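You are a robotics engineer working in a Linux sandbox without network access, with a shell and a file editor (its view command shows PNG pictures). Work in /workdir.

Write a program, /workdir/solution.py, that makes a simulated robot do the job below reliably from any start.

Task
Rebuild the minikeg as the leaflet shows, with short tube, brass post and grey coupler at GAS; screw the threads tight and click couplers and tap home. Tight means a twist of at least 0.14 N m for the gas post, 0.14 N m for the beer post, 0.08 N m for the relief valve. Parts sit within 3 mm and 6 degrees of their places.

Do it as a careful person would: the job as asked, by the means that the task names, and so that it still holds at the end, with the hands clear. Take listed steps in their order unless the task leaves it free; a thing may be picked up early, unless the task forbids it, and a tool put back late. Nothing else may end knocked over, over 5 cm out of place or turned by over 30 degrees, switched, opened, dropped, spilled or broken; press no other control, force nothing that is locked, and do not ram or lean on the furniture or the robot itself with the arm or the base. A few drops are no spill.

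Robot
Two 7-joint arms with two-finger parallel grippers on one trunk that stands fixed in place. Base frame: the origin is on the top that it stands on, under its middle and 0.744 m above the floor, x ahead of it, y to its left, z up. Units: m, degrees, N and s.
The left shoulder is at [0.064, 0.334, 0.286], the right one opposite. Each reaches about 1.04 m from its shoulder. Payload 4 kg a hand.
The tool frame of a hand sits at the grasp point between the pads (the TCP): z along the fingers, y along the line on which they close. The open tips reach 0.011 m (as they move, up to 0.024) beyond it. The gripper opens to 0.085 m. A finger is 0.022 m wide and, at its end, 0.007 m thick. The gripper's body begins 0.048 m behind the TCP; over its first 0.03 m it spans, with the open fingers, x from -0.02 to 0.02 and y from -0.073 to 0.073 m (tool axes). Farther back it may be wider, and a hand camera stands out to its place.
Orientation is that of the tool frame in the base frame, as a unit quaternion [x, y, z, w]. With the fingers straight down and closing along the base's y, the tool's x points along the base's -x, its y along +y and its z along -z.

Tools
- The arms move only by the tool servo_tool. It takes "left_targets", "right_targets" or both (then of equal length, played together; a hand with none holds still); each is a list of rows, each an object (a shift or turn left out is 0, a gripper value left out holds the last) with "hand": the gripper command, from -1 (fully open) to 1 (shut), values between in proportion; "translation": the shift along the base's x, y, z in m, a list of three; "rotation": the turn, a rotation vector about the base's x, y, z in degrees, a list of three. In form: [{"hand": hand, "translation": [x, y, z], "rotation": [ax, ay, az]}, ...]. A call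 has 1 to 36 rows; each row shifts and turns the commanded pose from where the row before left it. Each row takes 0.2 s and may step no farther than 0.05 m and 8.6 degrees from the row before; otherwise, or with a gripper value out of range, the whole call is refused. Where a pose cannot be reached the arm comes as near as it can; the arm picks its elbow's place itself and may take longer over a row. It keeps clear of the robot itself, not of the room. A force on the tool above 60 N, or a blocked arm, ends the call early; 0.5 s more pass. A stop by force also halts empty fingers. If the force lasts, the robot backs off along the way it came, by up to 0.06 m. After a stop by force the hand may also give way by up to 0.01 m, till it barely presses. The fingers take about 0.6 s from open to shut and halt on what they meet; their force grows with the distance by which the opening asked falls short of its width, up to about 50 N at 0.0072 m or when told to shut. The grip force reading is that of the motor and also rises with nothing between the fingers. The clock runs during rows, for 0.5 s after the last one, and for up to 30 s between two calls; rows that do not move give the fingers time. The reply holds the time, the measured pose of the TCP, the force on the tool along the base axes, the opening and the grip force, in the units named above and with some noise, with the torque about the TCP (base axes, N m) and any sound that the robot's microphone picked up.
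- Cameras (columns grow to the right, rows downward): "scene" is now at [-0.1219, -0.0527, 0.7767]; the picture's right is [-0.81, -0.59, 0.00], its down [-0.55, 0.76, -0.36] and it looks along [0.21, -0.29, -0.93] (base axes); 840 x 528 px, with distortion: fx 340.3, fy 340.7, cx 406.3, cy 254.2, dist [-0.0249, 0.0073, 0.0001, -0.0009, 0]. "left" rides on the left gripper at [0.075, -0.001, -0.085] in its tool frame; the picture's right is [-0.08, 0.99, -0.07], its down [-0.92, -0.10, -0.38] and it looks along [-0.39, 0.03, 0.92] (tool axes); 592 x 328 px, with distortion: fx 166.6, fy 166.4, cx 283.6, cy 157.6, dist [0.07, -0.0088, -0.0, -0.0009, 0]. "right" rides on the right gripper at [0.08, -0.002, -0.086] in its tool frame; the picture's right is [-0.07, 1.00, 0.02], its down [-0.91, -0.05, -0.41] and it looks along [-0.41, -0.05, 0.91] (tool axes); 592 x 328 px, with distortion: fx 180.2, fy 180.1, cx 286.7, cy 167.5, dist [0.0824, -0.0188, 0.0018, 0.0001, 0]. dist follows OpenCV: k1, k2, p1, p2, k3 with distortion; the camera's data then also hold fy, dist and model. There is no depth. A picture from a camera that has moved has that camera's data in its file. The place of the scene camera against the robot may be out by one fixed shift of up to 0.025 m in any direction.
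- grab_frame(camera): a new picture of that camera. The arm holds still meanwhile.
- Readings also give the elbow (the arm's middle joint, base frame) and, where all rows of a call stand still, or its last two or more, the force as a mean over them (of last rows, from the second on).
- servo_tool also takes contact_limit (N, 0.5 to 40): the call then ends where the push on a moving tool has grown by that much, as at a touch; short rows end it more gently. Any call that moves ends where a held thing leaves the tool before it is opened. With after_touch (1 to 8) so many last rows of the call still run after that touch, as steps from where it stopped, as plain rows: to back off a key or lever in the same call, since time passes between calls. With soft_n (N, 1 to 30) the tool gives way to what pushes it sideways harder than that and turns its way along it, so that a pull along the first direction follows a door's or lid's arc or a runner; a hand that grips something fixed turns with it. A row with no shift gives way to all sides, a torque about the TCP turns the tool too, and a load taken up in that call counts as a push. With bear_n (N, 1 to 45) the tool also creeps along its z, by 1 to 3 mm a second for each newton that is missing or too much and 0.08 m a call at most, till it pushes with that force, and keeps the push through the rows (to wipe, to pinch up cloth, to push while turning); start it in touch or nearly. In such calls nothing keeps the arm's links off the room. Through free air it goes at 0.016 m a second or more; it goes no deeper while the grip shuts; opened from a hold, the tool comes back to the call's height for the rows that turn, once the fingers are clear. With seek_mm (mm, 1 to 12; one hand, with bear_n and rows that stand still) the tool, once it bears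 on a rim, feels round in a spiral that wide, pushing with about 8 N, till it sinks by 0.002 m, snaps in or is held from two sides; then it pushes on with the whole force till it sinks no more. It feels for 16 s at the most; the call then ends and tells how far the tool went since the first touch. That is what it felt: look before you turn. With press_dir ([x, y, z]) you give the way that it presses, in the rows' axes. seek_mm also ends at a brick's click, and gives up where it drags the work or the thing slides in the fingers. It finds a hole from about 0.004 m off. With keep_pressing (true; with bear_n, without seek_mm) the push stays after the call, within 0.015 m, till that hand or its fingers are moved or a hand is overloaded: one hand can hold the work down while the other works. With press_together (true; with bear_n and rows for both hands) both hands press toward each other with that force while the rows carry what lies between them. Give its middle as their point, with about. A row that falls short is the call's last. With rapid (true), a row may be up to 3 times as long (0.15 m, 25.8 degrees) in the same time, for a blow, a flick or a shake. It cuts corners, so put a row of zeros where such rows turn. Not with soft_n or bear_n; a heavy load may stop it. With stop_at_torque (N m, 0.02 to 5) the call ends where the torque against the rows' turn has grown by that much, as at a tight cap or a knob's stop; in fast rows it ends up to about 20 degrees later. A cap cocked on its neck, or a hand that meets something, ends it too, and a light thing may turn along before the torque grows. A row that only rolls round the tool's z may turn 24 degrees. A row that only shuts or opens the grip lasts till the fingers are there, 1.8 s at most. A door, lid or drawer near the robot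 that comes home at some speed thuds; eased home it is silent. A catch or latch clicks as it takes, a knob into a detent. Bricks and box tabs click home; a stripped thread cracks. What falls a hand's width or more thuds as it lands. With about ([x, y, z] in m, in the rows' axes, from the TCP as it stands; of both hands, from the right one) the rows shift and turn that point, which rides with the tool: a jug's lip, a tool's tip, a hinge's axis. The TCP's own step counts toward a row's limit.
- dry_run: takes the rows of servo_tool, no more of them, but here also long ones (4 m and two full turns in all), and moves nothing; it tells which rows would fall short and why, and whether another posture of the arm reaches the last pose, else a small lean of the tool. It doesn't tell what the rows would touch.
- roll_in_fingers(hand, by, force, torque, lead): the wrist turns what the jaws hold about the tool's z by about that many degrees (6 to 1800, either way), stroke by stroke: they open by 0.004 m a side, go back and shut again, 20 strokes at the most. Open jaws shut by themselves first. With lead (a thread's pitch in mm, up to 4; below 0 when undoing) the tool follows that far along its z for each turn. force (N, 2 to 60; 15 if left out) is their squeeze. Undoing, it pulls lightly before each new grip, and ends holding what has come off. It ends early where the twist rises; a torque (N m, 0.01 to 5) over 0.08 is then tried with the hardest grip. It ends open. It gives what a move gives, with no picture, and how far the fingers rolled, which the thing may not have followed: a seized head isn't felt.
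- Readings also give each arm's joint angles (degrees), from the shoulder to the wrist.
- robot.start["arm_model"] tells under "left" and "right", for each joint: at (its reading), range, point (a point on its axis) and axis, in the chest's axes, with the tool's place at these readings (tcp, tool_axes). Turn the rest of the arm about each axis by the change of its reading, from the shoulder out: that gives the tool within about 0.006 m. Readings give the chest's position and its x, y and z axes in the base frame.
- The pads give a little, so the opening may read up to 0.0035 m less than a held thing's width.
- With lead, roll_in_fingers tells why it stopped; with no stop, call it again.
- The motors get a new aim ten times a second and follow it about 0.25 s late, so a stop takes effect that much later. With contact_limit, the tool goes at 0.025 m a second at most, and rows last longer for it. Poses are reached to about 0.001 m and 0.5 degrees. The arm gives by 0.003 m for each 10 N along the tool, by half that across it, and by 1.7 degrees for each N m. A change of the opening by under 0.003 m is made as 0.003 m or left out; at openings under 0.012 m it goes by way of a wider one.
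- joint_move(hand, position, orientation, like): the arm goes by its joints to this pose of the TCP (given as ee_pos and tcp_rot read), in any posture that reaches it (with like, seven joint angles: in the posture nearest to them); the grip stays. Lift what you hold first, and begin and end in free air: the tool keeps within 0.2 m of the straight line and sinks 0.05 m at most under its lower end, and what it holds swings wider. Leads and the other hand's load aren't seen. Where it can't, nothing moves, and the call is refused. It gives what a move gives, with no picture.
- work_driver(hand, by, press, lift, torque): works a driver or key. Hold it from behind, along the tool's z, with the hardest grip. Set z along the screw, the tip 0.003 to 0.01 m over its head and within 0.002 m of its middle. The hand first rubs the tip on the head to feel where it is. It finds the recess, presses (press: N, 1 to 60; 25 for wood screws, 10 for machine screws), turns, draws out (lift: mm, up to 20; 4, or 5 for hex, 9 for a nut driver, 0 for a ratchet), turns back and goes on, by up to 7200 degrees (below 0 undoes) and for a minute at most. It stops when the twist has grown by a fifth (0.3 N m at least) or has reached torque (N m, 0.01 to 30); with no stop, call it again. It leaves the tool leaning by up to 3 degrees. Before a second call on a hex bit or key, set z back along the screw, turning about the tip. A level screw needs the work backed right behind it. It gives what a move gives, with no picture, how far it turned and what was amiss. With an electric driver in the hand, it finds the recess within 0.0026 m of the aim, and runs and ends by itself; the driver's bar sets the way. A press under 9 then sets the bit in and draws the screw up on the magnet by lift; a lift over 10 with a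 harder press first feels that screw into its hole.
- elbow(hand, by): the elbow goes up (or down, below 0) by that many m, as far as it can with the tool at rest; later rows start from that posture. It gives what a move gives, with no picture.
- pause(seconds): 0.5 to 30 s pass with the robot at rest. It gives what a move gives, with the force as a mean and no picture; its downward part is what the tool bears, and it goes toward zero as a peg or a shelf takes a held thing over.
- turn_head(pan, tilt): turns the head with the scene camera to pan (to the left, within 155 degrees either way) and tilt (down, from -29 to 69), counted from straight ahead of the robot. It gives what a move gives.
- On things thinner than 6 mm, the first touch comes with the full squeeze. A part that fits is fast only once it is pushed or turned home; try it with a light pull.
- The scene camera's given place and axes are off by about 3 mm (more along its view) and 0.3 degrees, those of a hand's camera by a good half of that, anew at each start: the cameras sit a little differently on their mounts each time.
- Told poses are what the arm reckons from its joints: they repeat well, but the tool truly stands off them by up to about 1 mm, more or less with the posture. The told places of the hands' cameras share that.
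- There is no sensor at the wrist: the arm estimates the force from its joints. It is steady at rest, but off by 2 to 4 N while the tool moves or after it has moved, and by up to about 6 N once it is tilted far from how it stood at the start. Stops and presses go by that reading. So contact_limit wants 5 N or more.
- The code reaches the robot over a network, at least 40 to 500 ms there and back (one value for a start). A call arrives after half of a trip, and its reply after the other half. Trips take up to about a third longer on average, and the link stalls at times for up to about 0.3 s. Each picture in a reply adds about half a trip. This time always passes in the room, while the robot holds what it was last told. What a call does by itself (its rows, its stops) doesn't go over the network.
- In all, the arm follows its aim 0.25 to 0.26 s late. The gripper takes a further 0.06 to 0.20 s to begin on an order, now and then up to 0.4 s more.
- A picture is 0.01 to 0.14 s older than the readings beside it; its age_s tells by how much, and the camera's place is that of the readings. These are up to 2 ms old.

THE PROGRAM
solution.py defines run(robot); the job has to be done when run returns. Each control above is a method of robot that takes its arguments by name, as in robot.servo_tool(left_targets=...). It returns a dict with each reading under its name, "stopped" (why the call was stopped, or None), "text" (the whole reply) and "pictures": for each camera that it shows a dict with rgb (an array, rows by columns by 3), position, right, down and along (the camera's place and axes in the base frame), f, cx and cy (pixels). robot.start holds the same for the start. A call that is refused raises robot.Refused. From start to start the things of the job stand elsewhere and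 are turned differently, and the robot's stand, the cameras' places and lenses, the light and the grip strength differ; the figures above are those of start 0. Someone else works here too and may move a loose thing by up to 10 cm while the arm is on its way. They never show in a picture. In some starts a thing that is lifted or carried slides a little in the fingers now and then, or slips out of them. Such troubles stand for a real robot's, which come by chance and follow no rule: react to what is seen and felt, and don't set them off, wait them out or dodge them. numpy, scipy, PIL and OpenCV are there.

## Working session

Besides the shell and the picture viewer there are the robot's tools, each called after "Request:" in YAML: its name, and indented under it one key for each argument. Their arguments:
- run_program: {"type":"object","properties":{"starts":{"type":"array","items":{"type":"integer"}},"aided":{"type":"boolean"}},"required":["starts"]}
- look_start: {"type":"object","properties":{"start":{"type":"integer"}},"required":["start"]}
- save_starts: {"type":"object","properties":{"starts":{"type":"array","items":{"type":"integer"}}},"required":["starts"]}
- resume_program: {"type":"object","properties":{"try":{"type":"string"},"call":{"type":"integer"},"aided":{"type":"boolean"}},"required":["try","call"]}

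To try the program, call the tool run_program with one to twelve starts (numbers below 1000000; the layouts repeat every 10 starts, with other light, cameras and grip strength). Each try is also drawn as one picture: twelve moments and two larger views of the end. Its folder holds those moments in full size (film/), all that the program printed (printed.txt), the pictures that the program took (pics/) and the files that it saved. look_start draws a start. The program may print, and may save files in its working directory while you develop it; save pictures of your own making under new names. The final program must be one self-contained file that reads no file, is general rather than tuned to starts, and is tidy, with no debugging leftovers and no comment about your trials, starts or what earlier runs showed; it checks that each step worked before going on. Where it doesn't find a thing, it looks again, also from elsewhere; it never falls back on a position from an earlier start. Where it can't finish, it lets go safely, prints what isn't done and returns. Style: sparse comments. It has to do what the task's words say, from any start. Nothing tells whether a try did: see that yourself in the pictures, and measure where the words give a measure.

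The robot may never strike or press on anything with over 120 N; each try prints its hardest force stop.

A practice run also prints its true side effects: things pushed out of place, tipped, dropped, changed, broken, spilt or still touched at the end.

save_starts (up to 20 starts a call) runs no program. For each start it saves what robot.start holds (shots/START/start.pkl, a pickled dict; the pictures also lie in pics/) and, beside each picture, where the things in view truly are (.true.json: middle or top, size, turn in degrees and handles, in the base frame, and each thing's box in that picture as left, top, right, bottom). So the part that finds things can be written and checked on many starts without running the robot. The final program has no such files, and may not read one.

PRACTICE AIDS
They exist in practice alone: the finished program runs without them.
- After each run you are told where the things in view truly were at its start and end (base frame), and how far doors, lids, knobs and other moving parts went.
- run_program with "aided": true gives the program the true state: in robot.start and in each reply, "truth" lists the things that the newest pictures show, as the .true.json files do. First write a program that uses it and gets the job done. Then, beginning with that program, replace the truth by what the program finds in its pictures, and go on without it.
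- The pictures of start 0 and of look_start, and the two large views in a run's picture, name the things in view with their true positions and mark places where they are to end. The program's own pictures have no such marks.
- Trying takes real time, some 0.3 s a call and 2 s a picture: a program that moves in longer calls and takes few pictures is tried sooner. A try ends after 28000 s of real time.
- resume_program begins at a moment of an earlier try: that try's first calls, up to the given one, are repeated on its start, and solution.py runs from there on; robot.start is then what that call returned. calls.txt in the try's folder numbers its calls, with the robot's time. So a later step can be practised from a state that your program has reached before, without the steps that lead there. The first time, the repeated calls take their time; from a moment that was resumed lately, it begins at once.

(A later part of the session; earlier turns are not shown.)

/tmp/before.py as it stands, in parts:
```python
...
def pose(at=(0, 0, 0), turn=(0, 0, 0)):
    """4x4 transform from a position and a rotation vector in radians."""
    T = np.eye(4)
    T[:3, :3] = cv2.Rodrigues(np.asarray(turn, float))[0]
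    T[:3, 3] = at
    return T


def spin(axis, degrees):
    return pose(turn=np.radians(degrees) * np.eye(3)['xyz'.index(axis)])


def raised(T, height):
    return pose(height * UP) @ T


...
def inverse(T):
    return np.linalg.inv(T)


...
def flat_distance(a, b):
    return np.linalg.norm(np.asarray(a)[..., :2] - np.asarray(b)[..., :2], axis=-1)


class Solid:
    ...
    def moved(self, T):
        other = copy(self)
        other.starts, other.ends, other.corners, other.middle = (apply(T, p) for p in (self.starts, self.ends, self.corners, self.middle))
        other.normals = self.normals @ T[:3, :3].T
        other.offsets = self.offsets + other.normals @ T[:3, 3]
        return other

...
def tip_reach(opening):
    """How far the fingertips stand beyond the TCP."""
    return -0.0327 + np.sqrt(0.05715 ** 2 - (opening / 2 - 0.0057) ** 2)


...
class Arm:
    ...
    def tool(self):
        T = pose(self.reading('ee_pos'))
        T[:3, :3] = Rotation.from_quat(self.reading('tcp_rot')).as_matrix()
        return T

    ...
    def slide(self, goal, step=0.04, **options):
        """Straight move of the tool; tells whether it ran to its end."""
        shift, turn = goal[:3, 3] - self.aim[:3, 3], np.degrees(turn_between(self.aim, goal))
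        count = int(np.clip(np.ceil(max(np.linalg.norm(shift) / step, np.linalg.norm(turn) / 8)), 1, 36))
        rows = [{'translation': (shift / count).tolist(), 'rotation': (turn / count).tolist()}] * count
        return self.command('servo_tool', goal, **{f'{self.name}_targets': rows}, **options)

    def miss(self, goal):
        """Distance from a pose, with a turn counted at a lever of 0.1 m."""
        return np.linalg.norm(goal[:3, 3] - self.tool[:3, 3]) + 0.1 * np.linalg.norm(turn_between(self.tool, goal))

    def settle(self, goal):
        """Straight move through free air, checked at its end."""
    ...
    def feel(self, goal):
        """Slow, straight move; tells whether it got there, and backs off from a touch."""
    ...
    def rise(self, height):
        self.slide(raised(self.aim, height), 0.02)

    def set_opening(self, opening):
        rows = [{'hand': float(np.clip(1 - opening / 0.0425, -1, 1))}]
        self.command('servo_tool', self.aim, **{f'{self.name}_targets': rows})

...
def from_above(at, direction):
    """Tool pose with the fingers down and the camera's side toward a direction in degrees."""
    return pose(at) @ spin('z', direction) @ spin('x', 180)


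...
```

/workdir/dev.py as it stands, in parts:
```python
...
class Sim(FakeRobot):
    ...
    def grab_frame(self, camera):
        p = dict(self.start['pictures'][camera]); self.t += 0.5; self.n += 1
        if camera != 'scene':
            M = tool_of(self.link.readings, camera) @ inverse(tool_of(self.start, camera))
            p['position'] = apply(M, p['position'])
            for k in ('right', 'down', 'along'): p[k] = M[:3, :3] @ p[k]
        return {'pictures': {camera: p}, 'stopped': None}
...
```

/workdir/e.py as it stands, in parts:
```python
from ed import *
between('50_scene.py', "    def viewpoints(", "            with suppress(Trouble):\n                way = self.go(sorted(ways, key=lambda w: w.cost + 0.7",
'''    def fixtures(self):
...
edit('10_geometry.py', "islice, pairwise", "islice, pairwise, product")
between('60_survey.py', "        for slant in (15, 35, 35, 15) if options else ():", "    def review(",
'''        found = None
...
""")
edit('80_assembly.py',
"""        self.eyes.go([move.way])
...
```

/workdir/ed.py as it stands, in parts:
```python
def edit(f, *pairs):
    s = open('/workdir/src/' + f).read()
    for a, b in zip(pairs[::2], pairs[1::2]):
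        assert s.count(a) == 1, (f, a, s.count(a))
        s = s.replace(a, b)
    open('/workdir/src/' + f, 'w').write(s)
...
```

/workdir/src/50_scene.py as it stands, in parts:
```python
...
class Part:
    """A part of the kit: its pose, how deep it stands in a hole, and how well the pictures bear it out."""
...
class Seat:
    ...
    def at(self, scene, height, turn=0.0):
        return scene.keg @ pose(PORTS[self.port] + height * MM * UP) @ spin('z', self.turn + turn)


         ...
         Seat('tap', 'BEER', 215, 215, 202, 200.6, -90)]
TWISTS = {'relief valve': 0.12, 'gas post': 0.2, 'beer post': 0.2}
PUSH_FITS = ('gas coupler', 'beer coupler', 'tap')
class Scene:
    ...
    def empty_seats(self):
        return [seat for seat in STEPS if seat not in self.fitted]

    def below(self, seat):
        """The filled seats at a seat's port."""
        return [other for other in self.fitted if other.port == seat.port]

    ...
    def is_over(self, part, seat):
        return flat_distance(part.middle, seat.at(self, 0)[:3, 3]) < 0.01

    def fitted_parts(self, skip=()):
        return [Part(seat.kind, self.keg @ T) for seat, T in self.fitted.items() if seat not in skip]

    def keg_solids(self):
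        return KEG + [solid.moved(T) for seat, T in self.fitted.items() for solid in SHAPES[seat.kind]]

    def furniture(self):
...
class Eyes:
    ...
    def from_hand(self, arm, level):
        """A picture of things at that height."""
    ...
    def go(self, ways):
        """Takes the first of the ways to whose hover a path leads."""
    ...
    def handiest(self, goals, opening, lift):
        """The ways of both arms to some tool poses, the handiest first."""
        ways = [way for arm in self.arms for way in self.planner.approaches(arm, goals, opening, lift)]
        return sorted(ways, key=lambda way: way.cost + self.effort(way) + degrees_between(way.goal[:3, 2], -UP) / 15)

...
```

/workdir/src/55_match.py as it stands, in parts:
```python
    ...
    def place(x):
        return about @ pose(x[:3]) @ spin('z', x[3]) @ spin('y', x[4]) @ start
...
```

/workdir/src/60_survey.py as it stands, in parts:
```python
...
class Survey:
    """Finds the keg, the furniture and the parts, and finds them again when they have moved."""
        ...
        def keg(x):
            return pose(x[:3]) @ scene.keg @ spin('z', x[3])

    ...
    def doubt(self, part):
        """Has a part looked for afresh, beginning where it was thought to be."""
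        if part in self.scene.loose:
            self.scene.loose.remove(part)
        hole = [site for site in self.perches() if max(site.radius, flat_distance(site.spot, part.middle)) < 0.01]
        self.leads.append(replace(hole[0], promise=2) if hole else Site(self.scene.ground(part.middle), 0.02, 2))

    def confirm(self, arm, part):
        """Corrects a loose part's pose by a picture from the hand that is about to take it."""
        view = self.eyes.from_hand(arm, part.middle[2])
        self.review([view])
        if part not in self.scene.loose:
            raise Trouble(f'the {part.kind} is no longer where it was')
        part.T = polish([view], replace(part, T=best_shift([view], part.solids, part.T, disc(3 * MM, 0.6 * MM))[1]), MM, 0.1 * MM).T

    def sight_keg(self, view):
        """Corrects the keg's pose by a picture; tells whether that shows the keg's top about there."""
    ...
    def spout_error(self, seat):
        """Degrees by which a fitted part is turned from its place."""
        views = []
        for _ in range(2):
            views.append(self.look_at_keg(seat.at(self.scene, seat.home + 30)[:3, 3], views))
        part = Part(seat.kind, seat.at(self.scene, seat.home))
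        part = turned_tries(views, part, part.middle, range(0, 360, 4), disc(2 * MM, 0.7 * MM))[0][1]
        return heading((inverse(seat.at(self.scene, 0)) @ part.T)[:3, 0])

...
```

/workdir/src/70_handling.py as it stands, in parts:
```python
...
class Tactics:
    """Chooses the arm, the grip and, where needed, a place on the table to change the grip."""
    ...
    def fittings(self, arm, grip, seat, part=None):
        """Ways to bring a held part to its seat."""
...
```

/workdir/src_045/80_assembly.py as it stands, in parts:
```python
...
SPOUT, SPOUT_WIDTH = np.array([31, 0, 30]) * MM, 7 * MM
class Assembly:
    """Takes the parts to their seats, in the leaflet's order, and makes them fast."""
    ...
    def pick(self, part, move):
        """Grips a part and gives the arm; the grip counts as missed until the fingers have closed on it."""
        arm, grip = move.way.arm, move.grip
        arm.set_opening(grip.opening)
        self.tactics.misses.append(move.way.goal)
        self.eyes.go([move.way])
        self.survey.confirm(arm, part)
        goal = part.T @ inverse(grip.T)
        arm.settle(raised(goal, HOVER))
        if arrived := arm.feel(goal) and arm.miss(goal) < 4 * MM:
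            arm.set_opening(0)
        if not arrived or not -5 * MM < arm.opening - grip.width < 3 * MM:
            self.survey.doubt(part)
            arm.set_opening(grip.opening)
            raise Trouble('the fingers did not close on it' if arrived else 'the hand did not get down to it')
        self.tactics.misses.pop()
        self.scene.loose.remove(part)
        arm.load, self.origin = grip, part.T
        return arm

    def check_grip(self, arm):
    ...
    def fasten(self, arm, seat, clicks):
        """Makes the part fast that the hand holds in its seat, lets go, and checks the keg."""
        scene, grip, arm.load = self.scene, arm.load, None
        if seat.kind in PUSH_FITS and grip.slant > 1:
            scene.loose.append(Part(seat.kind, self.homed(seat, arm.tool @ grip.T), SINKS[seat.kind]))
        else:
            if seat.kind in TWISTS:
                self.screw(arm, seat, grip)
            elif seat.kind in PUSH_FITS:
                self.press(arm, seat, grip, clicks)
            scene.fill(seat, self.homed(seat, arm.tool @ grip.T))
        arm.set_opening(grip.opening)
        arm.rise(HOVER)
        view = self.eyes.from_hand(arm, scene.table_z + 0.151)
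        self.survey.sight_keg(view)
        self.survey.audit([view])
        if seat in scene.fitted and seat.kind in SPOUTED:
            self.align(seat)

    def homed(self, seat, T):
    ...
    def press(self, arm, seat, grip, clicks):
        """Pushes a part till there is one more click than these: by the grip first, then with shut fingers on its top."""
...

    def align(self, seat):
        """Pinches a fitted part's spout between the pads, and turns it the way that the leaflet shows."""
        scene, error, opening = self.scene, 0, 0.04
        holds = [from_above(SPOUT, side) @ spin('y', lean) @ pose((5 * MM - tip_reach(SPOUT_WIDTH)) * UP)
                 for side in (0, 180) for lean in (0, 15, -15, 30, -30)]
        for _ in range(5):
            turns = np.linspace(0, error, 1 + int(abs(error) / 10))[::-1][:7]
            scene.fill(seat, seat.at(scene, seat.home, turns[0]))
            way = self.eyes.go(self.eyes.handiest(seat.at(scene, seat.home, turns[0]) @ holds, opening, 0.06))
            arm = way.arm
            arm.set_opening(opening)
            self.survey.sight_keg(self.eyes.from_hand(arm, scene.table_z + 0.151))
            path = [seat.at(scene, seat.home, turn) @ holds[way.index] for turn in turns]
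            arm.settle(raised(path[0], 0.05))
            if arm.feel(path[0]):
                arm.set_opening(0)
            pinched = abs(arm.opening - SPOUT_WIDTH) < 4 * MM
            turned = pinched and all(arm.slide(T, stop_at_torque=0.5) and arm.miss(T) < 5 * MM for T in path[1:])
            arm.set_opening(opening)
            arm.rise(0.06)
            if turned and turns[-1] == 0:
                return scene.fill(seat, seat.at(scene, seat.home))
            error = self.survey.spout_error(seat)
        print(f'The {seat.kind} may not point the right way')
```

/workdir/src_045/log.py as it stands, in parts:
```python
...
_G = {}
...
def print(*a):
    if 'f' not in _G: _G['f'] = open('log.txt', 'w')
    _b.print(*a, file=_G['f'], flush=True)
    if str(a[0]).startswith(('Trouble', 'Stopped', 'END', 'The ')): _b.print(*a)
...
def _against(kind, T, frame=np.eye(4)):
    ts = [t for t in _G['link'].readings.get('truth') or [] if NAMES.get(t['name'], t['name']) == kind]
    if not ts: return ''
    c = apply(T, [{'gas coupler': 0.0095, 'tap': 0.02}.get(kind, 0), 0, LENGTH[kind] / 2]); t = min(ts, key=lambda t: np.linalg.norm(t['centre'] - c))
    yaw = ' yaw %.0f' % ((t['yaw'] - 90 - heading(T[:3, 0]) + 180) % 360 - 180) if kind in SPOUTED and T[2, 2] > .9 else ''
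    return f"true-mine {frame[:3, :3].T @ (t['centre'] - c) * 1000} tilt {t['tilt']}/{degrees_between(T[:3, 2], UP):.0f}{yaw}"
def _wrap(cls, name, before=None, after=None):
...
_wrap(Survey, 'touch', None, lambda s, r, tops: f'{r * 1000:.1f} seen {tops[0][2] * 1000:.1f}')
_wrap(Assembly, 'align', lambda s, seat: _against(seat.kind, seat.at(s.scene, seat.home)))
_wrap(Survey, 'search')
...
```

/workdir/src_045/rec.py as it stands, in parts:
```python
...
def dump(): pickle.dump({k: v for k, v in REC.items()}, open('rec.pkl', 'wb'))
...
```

Request:
resume_program:
  try: "045_start133"
  call: 679
  aided: true

```text
start 133: the program ran to its end; ended at 2079 s after 41 calls; force stops 0; side effects: none; picture: runs/048_start133/film.png
truly, at the start (base frame, m): party minikeg middle [0.22, -0.076, 0.077], turned -103.0 degrees; short dip tube middle [0.138, 0.267, 0.021], turned -143.0 degrees; poppet middle [0.162, 0.225, 0.005], turned 93.0 degrees; long dip tube middle [0.221, -0.327, 0.067], turned -170.0 degrees; poppet middle [0.251, -0.381, 0.053], turned 23.0 degrees; gas post middle [0.034, 0.098, 0.012], turned -1.0 degrees; gas coupler middle [0.012, 0.212, 0.012], turned -31.0 degrees; beer post middle [0.007, -0.158, 0.012], turned -6.0 degrees; beer coupler middle [0.133, -0.262, 0.015], turned -6.0 degrees; relief valve middle [0.189, 0.086, 0.009], turned -126.0 degrees; keg tap middle [0.263, -0.445, 0.061], turned -61.0 degrees; leaflet middle [0.487, 0.192, 0.132], turned -90.0 degrees; high oak block middle [0.251, -0.381, 0.019], turned -61.0 degrees
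truly, at the end (base frame, m): party minikeg middle [0.219, -0.077, 0.077], turned -103.0 degrees; poppet middle [0.232, -0.02, 0.169], turned 74.0 degrees; gas post middle [0.232, -0.02, 0.166], turned 157.0 degrees; gas coupler middle [0.012, 0.212, 0.012], turned -31.0 degrees; beer post middle [0.205, -0.133, 0.166], turned -103.0 degrees; beer coupler middle [0.133, -0.262, 0.015], turned -6.0 degrees; relief valve middle [0.188, -0.07, 0.159], turned 168.0 degrees; keg tap middle [0.263, -0.445, 0.061], turned -61.0 degrees; low oak block middle [0.24, 0.187, 0.009], turned -95.0 degrees; high oak block middle [0.251, -0.381, 0.019], turned -61.0 degrees; leaflet middle [0.487, 0.192, 0.132], turned -90.0 degrees
beer post 0 rolled 88.0 the twist at the wrist rose to the torque asked for None yaw -98.0 keg -103.0
beer post 0.14 rolled 0.0 the twist at the wrist rose to the torque asked for None yaw -100.0 keg -103.0
beer post 0.2 rolled 1.0 the twist at the wrist rose to the torque asked for None yaw -101.0 keg -103.0
beer post 0.25 rolled 2.0 the twist at the wrist rose to the torque asked for None yaw -103.0 keg -103.0
beer post 0.3 rolled 1.0 the twist at the wrist rose to the torque asked for None yaw -103.0 keg -103.0
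beer post 0.4 rolled 1.0 the twist at the wrist rose to the torque asked for None yaw -103.0 keg -103.0
beer post 0.5 rolled 1.0 the twist at the wrist rose to the torque asked for None yaw -103.0 keg -103.0
beer post 0.65 rolled 1.0 the twist at the wrist rose to the torque asked for None yaw -103.0 keg -103.0
beer post 0.8 rolled 1.0 the twist at the wrist rose to the torque asked for None yaw -103.0 keg -103.0
relief valve 0 rolled 88.0 the twist at the wrist rose to the torque asked for None yaw 174.0 keg -103.0
relief valve 0.085 rolled 0.0 the twist at the wrist rose to the torque asked for None yaw 173.0 keg -103.0
relief valve 0.12 rolled 2.0 the twist at the wrist rose to the torque asked for None yaw 171.0 keg -103.0
relief valve 0.16 rolled 1.0 the twist at the wrist rose to the torque asked for None yaw 171.0 keg -103.0
relief valve 0.2 rolled 2.0 the twist at the wrist rose to the torque asked for None yaw 169.0 keg -103.0
relief valve 0.25 rolled 2.0 the twist at the wrist rose to the torque asked for None yaw 171.0 keg -103.0
relief valve 0.3 rolled 2.0 the twist at the wrist rose to the torque asked for None yaw 172.0 keg -103.0
relief valve 0.4 rolled 30.0  None yaw 168.0 keg -103.0
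relief valve 0.5 rolled 30.0  None yaw 168.0 keg -103.0
relief valve 0.65 rolled 30.0  None yaw 168.0 keg -103.0
```

```bash
cd /workdir; cat > solution.py <<'E'
import numpy as np, pickle
from scipy.spatial.transform import Rotation
def run(robot):
    r=robot.start; D={}
    h=min(('left','right'), key=lambda h: r[h+'_ee_pos'][2])
    def servo(rows): return robot.servo_tool(**{h+'_targets':rows})
    def yaw(name): return {x['name']:x['yaw'] for x in robot.grab_frame(camera=h)['truth']}.get(name)
    def hd(r):
        R=Rotation.from_quat(r[h+'_tcp_rot']).as_matrix(); return np.degrees(np.arctan2(R[1,0],R[0,0]))
    def series(name):
        D[name]=[]; y0=yaw(name); r=servo([{'hand':1}]); print(name, y0, 'shut', yaw(name), round(hd(r),1))
        for a in [3]*30+[-3]*33+[3]*33+[-3]*33:
            r=servo([{'rotation':[0,0,a]}]+[{'translation':[0,0,0]}]*3); D[name].append((a,hd(r),r[h+'_ft_torque'][2]))
            if len(D[name]) in (30,63,96,129): print('  ', yaw(name), round(hd(r),1))
        servo([{'hand':1-40/42.5}]); print('open', yaw(name))
    series('beer post')
    r=servo([{'translation':[0,0,0.02]}]*3)
    d=np.array([0.1878,-0.0697,0.2403])-r[h+'_ee_pos']
    servo([{'translation':(d/4).tolist()}]*4); servo([{'hand':1-34/42.5}]); servo([{'translation':[0,0,-0.01]}]*6)
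    series('relief valve')
    servo([{'translation':[0,0,0.02]}]*3)
    pickle.dump(D,open('D.pkl','wb'))
E
```

```text
(no output)
```

Request:
resume_program:
  try: "045_start133"
  call: 679
  aided: true

```text
start 133: the program ran to its end; ended at 2349 s after 281 calls; force stops 0; side effects: none; picture: runs/049_start133/film.png
truly, at the start (base frame, m): party minikeg middle [0.22, -0.076, 0.077], turned -103.0 degrees; short dip tube middle [0.138, 0.267, 0.021], turned -143.0 degrees; poppet middle [0.162, 0.225, 0.005], turned 93.0 degrees; long dip tube middle [0.221, -0.327, 0.067], turned -170.0 degrees; poppet middle [0.251, -0.381, 0.053], turned 23.0 degrees; gas post middle [0.034, 0.098, 0.012], turned -1.0 degrees; gas coupler middle [0.012, 0.212, 0.012], turned -31.0 degrees; beer post middle [0.007, -0.158, 0.012], turned -6.0 degrees; beer coupler middle [0.133, -0.262, 0.015], turned -6.0 degrees; relief valve middle [0.189, 0.086, 0.009], turned -126.0 degrees; keg tap middle [0.263, -0.445, 0.061], turned -61.0 degrees; leaflet middle [0.487, 0.192, 0.132], turned -90.0 degrees; high oak block middle [0.251, -0.381, 0.019], turned -61.0 degrees
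truly, at the end (base frame, m): party minikeg middle [0.219, -0.077, 0.077], turned -103.0 degrees; poppet middle [0.205, -0.133, 0.169], turned 62.0 degrees; gas post middle [0.232, -0.021, 0.166], turned 157.0 degrees; gas coupler middle [0.012, 0.212, 0.012], turned -31.0 degrees; beer post middle [0.206, -0.133, 0.166], turned -103.0 degrees; beer coupler middle [0.133, -0.262, 0.015], turned -6.0 degrees; relief valve middle [0.188, -0.07, 0.159], turned 168.0 degrees; keg tap middle [0.263, -0.445, 0.061], turned -61.0 degrees; low oak block middle [0.24, 0.187, 0.009], turned -95.0 degrees; high oak block middle [0.251, -0.381, 0.019], turned -61.0 degrees; leaflet middle [0.487, 0.192, 0.132], turned -90.0 degrees
beer post -98.0 shut -98.0 -127.5
   -8.0 -37.5
   -103.0 -134.9
   -7.0 -37.3
   -103.0 -134.8
open -103.0
relief valve 174.0 shut 174.0 -136.3
   -97.0 -46.5
   168.0 -144.6
   -96.0 -46.4
   168.0 -145.0
open 168.0
```

```bash
cd /workdir && python3 - <<'E'
import pickle,numpy as np,cv2,glob
D=pickle.load(open(sorted(glob.glob('runs/*_start133/D.pkl'))[-1],'rb'))
im=np.full((900,1100,3),255,np.uint8)
for k,(n,d) in enumerate(D.items()):
    d=np.array(d); a=np.degrees(np.unwrap(np.radians(d[:,1]))); a-=a[0]-3
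    y0=225+450*k
    for t in np.arange(-0.4,0.41,0.1): cv2.line(im,(0,int(y0-t*500)),(1100,int(y0-t*500)),(220,220,220)); cv2.putText(im,'%.1f'%t,(0,int(y0-t*500)),0,0.4,(0,0,0))
    for x in range(-10,100,10): cv2.line(im,(150+x*10,y0-200),(150+x*10,y0+200),(220,220,220)); cv2.putText(im,str(x),(150+x*10,y0+215),0,0.4,(0,0,0))
    P=np.c_[150+a*10,y0-np.clip(d[:,2],-.44,.44)*500].astype(int)
    for i in range(1,len(P)): cv2.line(im,tuple(P[i-1]),tuple(P[i]),(255,0,0) if d[i,0]>0 else (0,0,255),1,16)
    cv2.putText(im,n,(500,y0-205),0,0.6,(0,0,0))
cv2.imwrite('v/torque.png',im)
E
```

```text
(no output)
```

View /workdir/v/torque.png

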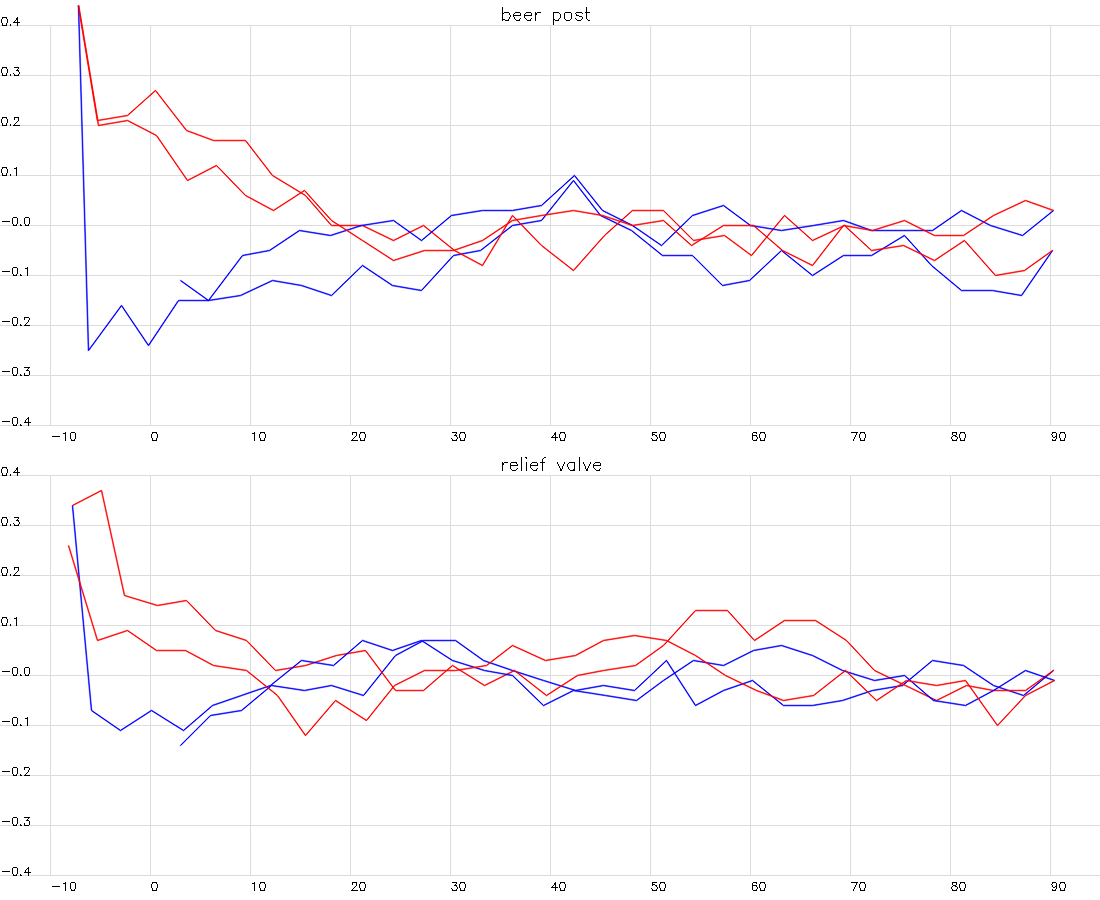

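```bash
cd /workdir; python3 - <<'E'
from ed import edit, between
edit('50_scene.py', "TWISTS = {'relief valve': 0.12, 'gas post': 0.2, 'beer post': 0.2}", "TWISTS = {'relief valve': 0.19, 'gas post': 0.3, 'beer post': 0.3}",
"""        return KEG + [solid.moved(T) for seat, T in self.fitted.items() for solid in SHAPES[seat.kind]]
""", """        parts = self.fitted_parts() + [part for part in self.loose for seat in self.empty_seats()[:1] if self.is_over(part, seat)]
        return KEG + [solid.moved(inverse(self.keg) @ part.T) for part in parts for solid in SHAPES[part.kind]]
""")
edit('80_assembly.py', """        self.survey.confirm(arm, part)
        goal = part.T @ inverse(grip.T)
        arm.settle(raised(goal, HOVER))
""", """        self.survey.confirm(arm, part)
        self.grasp(arm, part, grip)
        self.tactics.misses.pop()
        arm.load, self.origin = grip, part.T
        return arm

    def grasp(self, arm, part, grip):
        \"\"\"Brings the open hand straight down to a loose part and shuts it.\"\"\"
        goal = part.T @ inverse(grip.T)
        arm.settle(raised(goal, arm.aim[2, 3] - goal[2, 3]))
""", """        self.tactics.misses.pop()
        self.scene.loose.remove(part)
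        arm.load, self.origin = grip, part.T
        return arm
""", """        self.scene.loose.remove(part)
""", """            elif seat.kind in PUSH_FITS:
                self.press(""", """            elif seat.kind in PUSH_FITS:
                if seat.kind in SPOUTED:
                    self.align(arm, seat, grip)
                self.press(""", """        if seat in scene.fitted and seat.kind in SPOUTED:
            self.align(seat)
""", "")
s=open('src/80_assembly.py').read()
s=s[:s.index("    def align(self, seat):")]+'''    def align(self, arm, seat, grip):
        """Lets go of a part in its seat, points its spout and grips it again. Once clicked, it would turn the post with it."""
        part = Part(seat.kind, seat.at(self.scene, seat.rests), SINKS.get(seat.kind, 0))
        self.scene.loose.append(part)
        arm.set_opening(grip.opening)
        arm.rise(HOVER)
        if not self.point_spout(part, seat):
            print(f'The {seat.kind} may not point the right way')
        ways = self.tactics.holds(arm, grip, [part.T], [part, *self.scene.below(seat)])
        self.eyes.go(ways or self.tactics.fittings(arm, grip, seat, part))
        arm.set_opening(grip.opening)
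        self.grasp(arm, part, grip)

    def point_spout(self, part, seat):
        """Pinches a spout between the pads and turns it the way that the leaflet shows; tells whether that worked."""
        scene, error, opening = self.scene, 0, 0.04
        holds = [from_above(SPOUT, side) @ spin('y', lean) @ pose((5 * MM - tip_reach(SPOUT_WIDTH)) * UP)
                 for side in (0, 180) for lean in (0, 15, -15, 30, -30)]
        for _ in range(6):
            turns = np.linspace(0, error, 1 + int(abs(error) / 10))[::-1][:7]
            part.T = seat.at(scene, seat.rests, turns[0])
            if not (ways := self.eyes.handiest(part.T @ holds, opening, 0.06)):
                break
            way = self.eyes.go(ways)
            arm = way.arm
            arm.set_opening(opening)
            self.survey.sight_keg(self.eyes.from_hand(arm, scene.table_z + 0.151))
            path = [seat.at(scene, seat.rests, turn) @ holds[way.index] for turn in turns]
            arm.settle(raised(path[0], 0.05))
            if arm.feel(path[0]):
                arm.set_opening(0)
            pinched = abs(arm.opening - SPOUT_WIDTH) < 4 * MM
            turned = pinched and all(arm.slide(T, stop_at_torque=0.5) and arm.miss(T) < 5 * MM for T in path[1:])
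            arm.set_opening(opening)
            arm.rise(0.06)
            if turned and turns[-1] == 0:
                part.T = seat.at(scene, seat.rests)
                return True
            error = self.survey.spout_error(seat)
        return False
'''
open('src/80_assembly.py','w').write(s)
edit('60_survey.py', '"""Degrees by which a fitted part is turned from its place."""', '"""Degrees by which the part that rests in a seat is turned from its place."""',
 "seat.at(self.scene, seat.home + 30)[:3, 3], views))\n        part = Part(seat.kind, seat.at(self.scene, seat.home))", "seat.at(self.scene, seat.rests + 30)[:3, 3], views))\n        part = Part(seat.kind, seat.at(self.scene, seat.rests))")
edit('log.py', "_wrap(Assembly, 'align', lambda s, seat: _against(seat.kind, seat.at(s.scene, seat.home)))",
"""def _yaws(*a):
    L = _G['link']
    if 'truth' not in L.robot.start: return ''
    m = min(_G['eyes'].arms, key=lambda m: flat_distance(m.tool[:3, 3], _G['eyes'].scene.keg[:3, 3]))
    d = {t['name']: t for c in ('scene', m.name) for t in L.robot.grab_frame(camera=c)['truth']}; k = d['party minikeg']
    return 'YAWS ' + ' '.join(f"{n}: {(d[n]['yaw'] - k['yaw'] + 180) % 360 - 180:.0f}/{d[n]['tilt']}" for n in ('relief valve', 'gas post', 'beer post', 'gas coupler', 'keg tap') if n in d and d[n]['centre'][2] > k['centre'][2] + 0.06)
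_wrap(Assembly, 'align', lambda *a: '', _yaws)
_wrap(Assembly, 'point_spout', _yaws, lambda s, r, *a: f'{r} ' + _yaws())
_wrap(Assembly, 'fasten', None, _yaws)""")
E
cat > src/twist.py <<'E'


_lu = Assembly.line_up
_ERR = {}
def _line_up(self, arm, seat):
    T = _lu(self, arm, seat)
    e = _ERR.pop(seat.kind, 0) if arm.load.slant < 1 else 0
    if e: print('FAULT turn', seat.kind, e)
    return T @ spin('z', e)
Assembly.line_up = _line_up
_pk = Assembly.pick
_FLIP = set()
def _choose(self, part, seat, _ch=Tactics.choose):
    if part.kind in _FLIP and part.T[2, 2] > 0.9:
        _FLIP.remove(part.kind); part.T = part.T @ spin('z', 180); print('FAULT flip', part.kind); part.flipped = True
    return _ch(self, part, seat)
Tactics.choose = _choose
def _confirm(self, arm, part, _cf=Survey.confirm):
    flip = spin('z', 180 * getattr(part, 'flipped', False))
    part.T = part.T @ flip; _cf(self, arm, part); part.T = part.T @ flip
Survey.confirm = _confirm
_run2 = run
def run(robot):
    k = [t for t in robot.start['truth'] if t['name'] == 'party minikeg'][0]['yaw']
    plan = {93: (14, -14), -64: (-20, 20), 107: (180, 0), -146: (0, 180), 87: (33, -33)}
    for kind, e in zip(SPOUTED, plan.get(round(k), (0, 0))):
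        if e == 180: _FLIP.add(kind)
        else: _ERR[kind] = e
    _run2(robot)
E
./mk.sh src/log.py src/twist.py; sed -n '/def fasten/,/def homed/p' src/80_assembly.py; python3 - <<'E'
import pickle,glob,numpy as np
F={0:[],1:[],2:[]}; early=0
for d in sorted(glob.glob('/workdir/data/0[234]*_start*/rec.pkl')):
    R=pickle.load(open(d,'rb')); C=[c for c in R.get('calls',[]) if len(c)==5 and c[1]=='servo_tool']; k=0
    for p,c in zip(C,C[1:]):
        if 'snap' in str(c[4].get('heard')):
            h='left' if 'left_targets' in c[2] else 'right'
            if 'press' not in c[3]: print('early', d, c[3])
            if k<3: F[k].append(p[4][h+'_ft_force'][2])
            k+=1
for k in F: print(k,len(F[k]),np.percentile(F[k],[0,10,50,90,100]))
E
```

```text
2582 solution.py
    def fasten(self, arm, seat, clicks):
        """Makes the part fast that the hand holds in its seat, lets go, and checks the keg."""
        scene, grip, arm.load = self.scene, arm.load, None
        if seat.kind in PUSH_FITS and grip.slant > 1:
            scene.loose.append(Part(seat.kind, self.homed(seat, arm.tool @ grip.T), SINKS[seat.kind]))
        else:
            if seat.kind in TWISTS:
                self.screw(arm, seat, grip)
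            elif seat.kind in PUSH_FITS:
                if seat.kind in SPOUTED:
                    self.align(arm, seat, grip)
                self.press(arm, seat, grip, clicks)
            scene.fill(seat, self.homed(seat, arm.tool @ grip.T))
        arm.set_opening(grip.opening)
        arm.rise(HOVER)
        view = self.eyes.from_hand(arm, scene.table_z + 0.151)
        self.survey.sight_keg(view)
        self.survey.audit([view])

    def homed(self, seat, T):
0 53 [16.1  18.3  24.8  30.48 33.8 ]
1 51 [16.  18.5 25.4 33.  35.1]
2 48 [10.1  13.13 18.55 24.66 28.1 ]
```

Request:
run_program:
  starts: [40,41,42,44,45,133]
  aided: true

```text
start 40: the program ran to its end; ended at 1762 s after 806 calls; force stops 0; side effects: none; picture: runs/050_start40/film.png
truly, at the start (base frame, m): party minikeg middle [0.229, -0.302, 0.074], turned 93.0 degrees; short dip tube middle [0.399, -0.039, 0.018], turned 142.0 degrees; poppet middle [0.22, -0.729, 0.017], turned -68.0 degrees; long dip tube middle [0.104, -0.127, 0.064], turned 119.0 degrees; poppet middle [0.143, -0.079, 0.05], turned -162.0 degrees; gas post middle [0.285, -0.021, 0.009], turned 136.0 degrees; gas coupler middle [0.333, -0.595, 0.009], turned -132.0 degrees; beer post middle [0.362, -0.512, 0.009], turned 157.0 degrees; beer coupler middle [0.286, -0.472, 0.012], turned 132.0 degrees; relief valve middle [0.358, -0.386, 0.006], turned -67.0 degrees; keg tap middle [0.198, -0.043, 0.058], turned 51.0 degrees; high oak block middle [0.143, -0.079, 0.016], turned 51.0 degrees; low oak block middle [0.177, -0.631, 0.006], turned 54.0 degrees
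truly, at the end (base frame, m): party minikeg middle [0.231, -0.301, 0.074], turned 92.0 degrees; short dip tube middle [0.234, -0.358, 0.13], turned 122.0 degrees; long dip tube middle [0.229, -0.243, 0.089], turned 175.0 degrees; poppet middle [0.234, -0.358, 0.166], turned 167.0 degrees; gas post middle [0.234, -0.359, 0.163], turned -28.0 degrees; gas coupler middle [0.224, -0.359, 0.19], turned 92.0 degrees; beer post middle [0.229, -0.243, 0.163], turned 78.0 degrees; beer coupler middle [0.229, -0.243, 0.19], turned 85.0 degrees; relief valve middle [0.263, -0.299, 0.156], turned -56.0 degrees; keg tap middle [0.249, -0.242, 0.233], turned 93.0 degrees; low oak block middle [0.177, -0.631, 0.006], turned 54.0 degrees; leaflet middle [-0.113, -0.64, 0.129], turned 85.0 degrees
END t=1762 calls 774 pics 113 cpu 117 rss 465

start 41: the program ran to its end; ended at 1669 s after 763 calls; force stops 0; side effects: none; picture: runs/050_start41/film.png
truly, at the start (base frame, m): party minikeg middle [0.305, -0.256, 0.07], turned -64.0 degrees; short dip tube middle [0.271, -0.548, 0.014], turned 42.0 degrees; poppet middle [0.346, -0.613, 0.013], turned -1.0 degrees; long dip tube middle [0.187, 0.004, 0.06], turned 29.0 degrees; poppet middle [0.224, 0.054, 0.046], turned -93.0 degrees; gas post middle [0.317, -0.086, 0.005], turned -164.0 degrees; gas coupler middle [0.229, -0.516, 0.005], turned -96.0 degrees; beer post middle [0.333, -0.511, 0.005], turned 151.0 degrees; beer coupler middle [0.409, -0.007, 0.008], turned -40.0 degrees; keg tap middle [0.277, 0.092, 0.054], turned 54.0 degrees
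truly, at the end (base frame, m): party minikeg middle [0.305, -0.256, 0.07], turned -64.0 degrees; gas post middle [0.28, -0.204, 0.159], turned 11.0 degrees; gas coupler middle [0.288, -0.2, 0.186], turned -64.0 degrees; beer post middle [0.331, -0.308, 0.159], turned -110.0 degrees; beer coupler middle [0.331, -0.308, 0.186], turned 46.0 degrees; relief valve middle [0.276, -0.27, 0.152], turned 174.0 degrees; keg tap middle [0.313, -0.317, 0.229], turned -64.0 degrees; low oak block middle [0.123, -0.575, 0.002], turned 122.0 degrees
END t=1669 calls 731 pics 110 cpu 149 rss 497

start 42: the program ran to its end; ended at 1667 s after 852 calls; force stops 0; side effects: none; picture: runs/050_start42/film.png
truly, at the start (base frame, m): party minikeg middle [0.292, -0.299, 0.073], turned 107.0 degrees; short dip tube middle [0.278, -0.547, 0.018], turned -153.0 degrees; poppet middle [0.222, -0.738, 0.016], turned -128.0 degrees; long dip tube middle [0.192, -0.117, 0.063], turned 99.0 degrees; poppet middle [0.162, -0.062, 0.049], turned -154.0 degrees; gas post middle [0.308, -0.474, 0.009], turned 142.0 degrees; gas coupler middle [0.354, -0.558, 0.008], turned -134.0 degrees; beer post middle [0.311, -0.028, 0.009], turned -65.0 degrees; beer coupler middle [0.303, 0.054, 0.011], turned 33.0 degrees; keg tap middle [0.15, 0.002, 0.057], turned 119.0 degrees; low oak block middle [0.148, -0.623, 0.026], turned 59.0 degrees
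truly, at the end (base frame, m): party minikeg middle [0.292, -0.298, 0.073], turned 104.0 degrees; gas post middle [0.307, -0.354, 0.163], turned -179.0 degrees; gas coupler middle [0.297, -0.357, 0.19], turned 105.0 degrees; beer post middle [0.278, -0.242, 0.163], turned 16.0 degrees; beer coupler middle [0.278, -0.242, 0.19], turned -73.0 degrees; relief valve middle [0.323, -0.29, 0.155], turned 138.0 degrees; keg tap middle [0.298, -0.237, 0.232], turned 104.0 degrees; low oak block middle [0.148, -0.623, 0.026], turned 59.0 degrees; leaflet middle [-0.075, -0.602, 0.128], turned 94.0 degrees
END t=1667 calls 820 pics 129 cpu 145 rss 468

start 44: the program ran to its end; ended at 1693 s after 781 calls; force stops 0; side effects: none; picture: runs/050_start44/film.png
truly, at the start (base frame, m): party minikeg middle [0.276, -0.274, 0.073], turned -146.0 degrees; short dip tube middle [0.043, -0.439, 0.018], turned 72.0 degrees; poppet middle [0.407, -0.655, 0.016], turned 46.0 degrees; long dip tube middle [0.223, -0.08, 0.063], turned -140.0 degrees; poppet middle [0.214, -0.019, 0.049], turned -127.0 degrees; gas post middle [0.334, -0.049, 0.009], turned 22.0 degrees; gas coupler middle [0.288, -0.459, 0.009], turned -175.0 degrees; beer post middle [0.403, -0.465, 0.009], turned -64.0 degrees; beer coupler middle [0.182, 0.114, 0.011], turned 117.0 degrees; relief valve middle [0.441, -0.543, 0.006], turned -101.0 degrees; keg tap middle [0.225, 0.045, 0.057], turned 99.0 degrees; low oak block middle [0.212, -0.61, 0.006], turned 147.0 degrees
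truly, at the end (base frame, m): party minikeg middle [0.276, -0.274, 0.073], turned -148.0 degrees; poppet middle [0.227, -0.304, 0.165], turned 142.0 degrees; long dip tube middle [0.227, -0.305, 0.088], turned -156.0 degrees; gas post middle [0.325, -0.243, 0.163], turned 32.0 degrees; gas coupler middle [0.33, -0.251, 0.19], turned -148.0 degrees; beer post middle [0.227, -0.305, 0.163], turned 108.0 degrees; beer coupler middle [0.227, -0.305, 0.19], turned -124.0 degrees; relief valve middle [0.259, -0.247, 0.155], turned -49.0 degrees; keg tap middle [0.217, -0.288, 0.233], turned -148.0 degrees; low oak block middle [0.212, -0.61, 0.006], turned 147.0 degrees; leaflet middle [-0.03, -0.688, 0.128], turned 87.0 degrees
END t=1692 calls 749 pics 118 cpu 124 rss 465

start 45: the program ran to its end; ended at 1744 s after 771 calls; force stops 0; side effects: none; picture: runs/050_start45/film.png
truly, at the start (base frame, m): party minikeg middle [0.219, -0.206, 0.076], turned 87.0 degrees; short dip tube middle [0.299, -0.376, 0.02], turned 5.0 degrees; poppet middle [0.181, -0.62, 0.018], turned -155.0 degrees; long dip tube middle [0.171, 0.007, 0.065], turned 41.0 degrees; poppet middle [0.198, 0.063, 0.051], turned 38.0 degrees; gas post middle [0.364, 0.074, 0.011], turned 61.0 degrees; gas coupler middle [0.364, -0.454, 0.011], turned -118.0 degrees; beer post middle [0.385, -0.076, 0.011], turned 95.0 degrees; beer coupler middle [0.397, -0.319, 0.014], turned -111.0 degrees; relief valve middle [0.243, -0.364, 0.008], turned 58.0 degrees; keg tap middle [0.242, 0.111, 0.059], turned 65.0 degrees
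truly, at the end (base frame, m): party minikeg middle [0.22, -0.205, 0.076], turned 86.0 degrees; long dip tube middle [0.224, -0.147, 0.09], turned -8.0 degrees; poppet middle [0.216, -0.263, 0.167], turned 24.0 degrees; gas post middle [0.216, -0.263, 0.165], turned -3.0 degrees; gas coupler middle [0.207, -0.263, 0.192], turned 87.0 degrees; beer post middle [0.224, -0.147, 0.165], turned 11.0 degrees; beer coupler middle [0.224, -0.147, 0.192], turned -11.0 degrees; relief valve middle [0.252, -0.207, 0.158], turned 25.0 degrees; keg tap middle [0.244, -0.149, 0.235], turned 87.0 degrees; low oak block middle [0.096, -0.485, 0.008], turned 41.0 degrees
END t=1744 calls 739 pics 106 cpu 129 rss 479

start 133: the program ran to its end; ended at 2410 s after 997 calls; force stops 0; side effects: none; picture: runs/050_start133/film.png
truly, at the start (base frame, m): party minikeg middle [0.22, -0.076, 0.077], turned -103.0 degrees; short dip tube middle [0.138, 0.267, 0.021], turned -143.0 degrees; poppet middle [0.162, 0.225, 0.005], turned 93.0 degrees; long dip tube middle [0.221, -0.327, 0.067], turned -170.0 degrees; poppet middle [0.251, -0.381, 0.053], turned 23.0 degrees; gas post middle [0.034, 0.098, 0.012], turned -1.0 degrees; gas coupler middle [0.012, 0.212, 0.012], turned -31.0 degrees; beer post middle [0.007, -0.158, 0.012], turned -6.0 degrees; beer coupler middle [0.133, -0.262, 0.015], turned -6.0 degrees; relief valve middle [0.189, 0.086, 0.009], turned -126.0 degrees; keg tap middle [0.263, -0.445, 0.061], turned -61.0 degrees; leaflet middle [0.487, 0.192, 0.132], turned -90.0 degrees; high oak block middle [0.251, -0.381, 0.019], turned -61.0 degrees
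truly, at the end (base frame, m): party minikeg middle [0.219, -0.077, 0.077], turned -104.0 degrees; gas post middle [0.233, -0.021, 0.166], turned -148.0 degrees; gas coupler middle [0.242, -0.023, 0.194], turned -104.0 degrees; beer post middle [0.205, -0.133, 0.166], turned -74.0 degrees; beer coupler middle [0.205, -0.133, 0.194], turned 65.0 degrees; relief valve middle [0.188, -0.07, 0.159], turned 140.0 degrees; keg tap middle [0.186, -0.129, 0.236], turned -103.0 degrees; high oak block middle [0.251, -0.382, 0.019], turned -61.0 degrees
Trouble with the gas post: the fingers did not close on it
Trouble with the beer post: it has slipped out of the hand
END t=2410 calls 965 pics 140 cpu 162 rss 457
```

```bash
cd /workdir && cp -r runs/050_start* data/; for d in data/050_start*; do echo == $d; grep "YAWS\|FAULT\|spout_error\|twist\|Trouble\|CRASH" $d/log.txt | sed 's/relief valve/v/; s/gas post/gp/; s/beer post/bp/; s/gas coupler/gc/; s/keg tap/tap/; s/YAWS//; s/.*| sum \([0-9]*\).*/sum \1/; s/  */ /g' | uniq | cut -c1-120; done
```

```text
== data/050_start133
sum 1407
 fasten -> v: -116/0
Trouble with the gp: the fingers did not close on it
sum 1400
 fasten -> v: -116/0 gp: -45/0
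Trouble with the bp: it has slipped out of the hand
sum 1441
 fasten -> v: -116/0 gp: -44/0 bp: 30/0
 point_spout t=2145 n=818 pic=126 v: -116/0 gp: -44/0 bp: 30/0 gc: 0/0
 point_spout -> True v: -116/0 gp: -44/0 bp: 30/0 gc: 0/0
 align -> v: -116/0 gp: -44/0 bp: 30/0 gc: 0/0
 fasten -> v: -116/0 gp: -44/0 bp: 30/0 gc: 0/0
 point_spout t=2358 n=938 pic=138 v: -116/0 gp: -44/0 bp: 30/0 gc: 0/0 tap: 2/0
 point_spout -> True v: -116/0 gp: -44/0 bp: 30/0 gc: 0/0 tap: 1/0
 align -> v: -116/0 gp: -44/0 bp: 30/0 gc: 0/0 tap: 1/0
 fasten -> v: -116/0 gp: -44/0 bp: 30/0 gc: 0/0 tap: 1/0
== data/050_start40
sum 1442
 fasten -> v: -149/0
sum 1400
 fasten -> v: -149/0 gp: -120/0
sum 1441
 fasten -> v: -149/0 gp: -121/0 bp: -15/0
FAULT turn gc 14
 point_spout t=1504 n=608 pic=96 v: -149/0 gp: -121/0 bp: -15/0 gc: 12/0
 point_spout -> True v: -149/0 gp: -121/0 bp: -15/0 gc: -1/0
 align -> v: -149/0 gp: -121/0 bp: -15/0 gc: -1/0
 fasten -> v: -149/0 gp: -120/0 bp: -15/0 gc: -1/0
 fasten -> v: -148/0 gp: -120/0 bp: -14/0 gc: 0/0
FAULT turn tap -14
 point_spout t=1715 n=744 pic=111 v: -148/0 gp: -120/0 bp: -14/0 gc: 0/0 tap: -12/0
 point_spout -> True v: -148/0 gp: -120/0 bp: -14/0 gc: 0/0 tap: 1/0
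 align -> v: -148/0 gp: -120/0 bp: -14/0 gc: 0/0 tap: 1/0
 fasten -> v: -148/0 gp: -120/0 bp: -14/0 gc: 0/0 tap: 1/0
== data/050_start41
sum 1407
 fasten -> v: -122/0
sum 1400
 fasten -> v: -122/0 gp: 75/0
sum 1400
 fasten -> v: -122/0 gp: 75/0 bp: -46/0
FAULT turn gc -20
 point_spout t=1458 n=586 pic=96 v: -122/0 gp: 75/0 bp: -46/0 gc: -21/0
 point_spout -> True v: -122/0 gp: 75/0 bp: -46/0 gc: 0/0
 align -> v: -122/0 gp: 75/0 bp: -46/0 gc: 0/0
 fasten -> v: -122/0 gp: 75/0 bp: -46/0 gc: 0/0
FAULT turn tap 20
 point_spout t=1627 n=703 pic=108 v: -122/0 gp: 75/0 bp: -46/0 gc: 0/0 tap: 22/0
 point_spout -> True v: -122/0 gp: 75/0 bp: -46/0 gc: 0/0 tap: 0/0
 align -> v: -122/0 gp: 75/0 bp: -46/0 gc: 0/0 tap: 0/0
 fasten -> v: -122/0 gp: 75/0 bp: -46/0 gc: 0/0 tap: 0/0
== data/050_start42
sum 1407
 fasten -> v: 34/0
sum 1400
 fasten -> v: 33/0 gp: 76/0
sum 1400
 fasten -> v: 34/0 gp: 77/0 bp: -88/0
FAULT flip gc
 point_spout t=1399 n=620 pic=106 v: 34/0 gp: 77/0 bp: -88/0 gc: 179/0
 spout_error -> 180.0 true-mine [18.9 4.7 1.1] tilt 0/0 yaw -1
 spout_error -> 116.0 true-mine [15. -4.1 1.1] tilt 0/0 yaw -60
 spout_error -> 52.0 true-mine [ 6.2 -6.2 1.1] tilt 0/0 yaw -125
 point_spout -> True v: 34/0 gp: 77/0 bp: -88/0 gc: 2/0
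 align -> v: 34/0 gp: 77/0 bp: -88/0 gc: 1/1
 fasten -> v: 34/0 gp: 77/0 bp: -88/0 gc: 1/0
 point_spout t=1634 n=794 pic=127 v: 34/0 gp: 77/0 bp: -88/0 gc: 1/0 tap: 1/0
 point_spout -> True v: 34/0 gp: 77/0 bp: -88/0 gc: 1/0 tap: 0/0
 align -> v: 34/0 gp: 77/0 bp: -88/0 gc: 1/0 tap: 0/0
 fasten -> v: 34/0 gp: 77/0 bp: -88/0 gc: 1/0 tap: 0/0
== data/050_start44
sum 1401
 fasten -> v: 99/0
sum 1400
 fasten -> v: 99/0 gp: -180/0
sum 1400
 fasten -> v: 99/0 gp: -180/0 bp: -104/0
 point_spout t=1362 n=536 pic=92 v: 99/0 gp: -180/0 bp: -104/0 gc: -1/0
 point_spout -> True v: 99/0 gp: -180/0 bp: -104/0 gc: 0/0
 align -> v: 99/0 gp: -180/0 bp: -104/0 gc: 0/0
 fasten -> v: 99/0 gp: -180/0 bp: -104/0 gc: 0/0
FAULT flip tap
 point_spout t=1566 n=667 pic=107 v: 99/0 gp: -180/0 bp: -104/0 gc: 0/0 tap: -180/0
 spout_error -> 180.0 true-mine [ 20.8 -32.9 1. ] tilt 0/0 yaw 180
 spout_error -> 120.0 true-mine [ 2.1 -34.8 1. ] tilt 0/0 yaw 122
 spout_error -> 56.0 true-mine [-10.1 -16.1 1. ] tilt 0/0 yaw 55
 point_spout -> True v: 99/0 gp: -180/0 bp: -104/0 gc: 0/0 tap: 0/0
 align -> v: 99/0 gp: -180/0 bp: -104/0 gc: 0/0 tap: 0/0
 fasten -> v: 99/0 gp: -180/0 bp: -104/0 gc: 0/0 tap: 0/0
== data/050_start45
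sum 1407
 fasten -> v: -62/0
sum 1400
 fasten -> v: -61/0 gp: -89/0
sum 1400
 fasten -> v: -61/0 gp: -89/0 bp: -75/0
FAULT turn gc 33
 point_spout t=1516 n=587 pic=92 v: -61/0 gp: -89/0 bp: -75/0 gc: 33/0
 point_spout -> True v: -61/0 gp: -89/0 bp: -75/0 gc: 0/0
 align -> v: -61/0 gp: -89/0 bp: -75/0 gc: 0/0
 fasten -> v: -61/0 gp: -89/0 bp: -75/0 gc: 1/0
FAULT turn tap -33
 point_spout t=1696 n=709 pic=104 v: -61/0 gp: -89/0 bp: -75/0 gc: 1/0 tap: -31/0
 point_spout -> True v: -61/0 gp: -89/0 bp: -75/0 gc: 1/0 tap: 0/0
 align -> v: -61/0 gp: -89/0 bp: -75/0 gc: 1/0 tap: 1/0
 fasten -> v: -61/0 gp: -89/0 bp: -75/0 gc: 1/0 tap: 1/0
```

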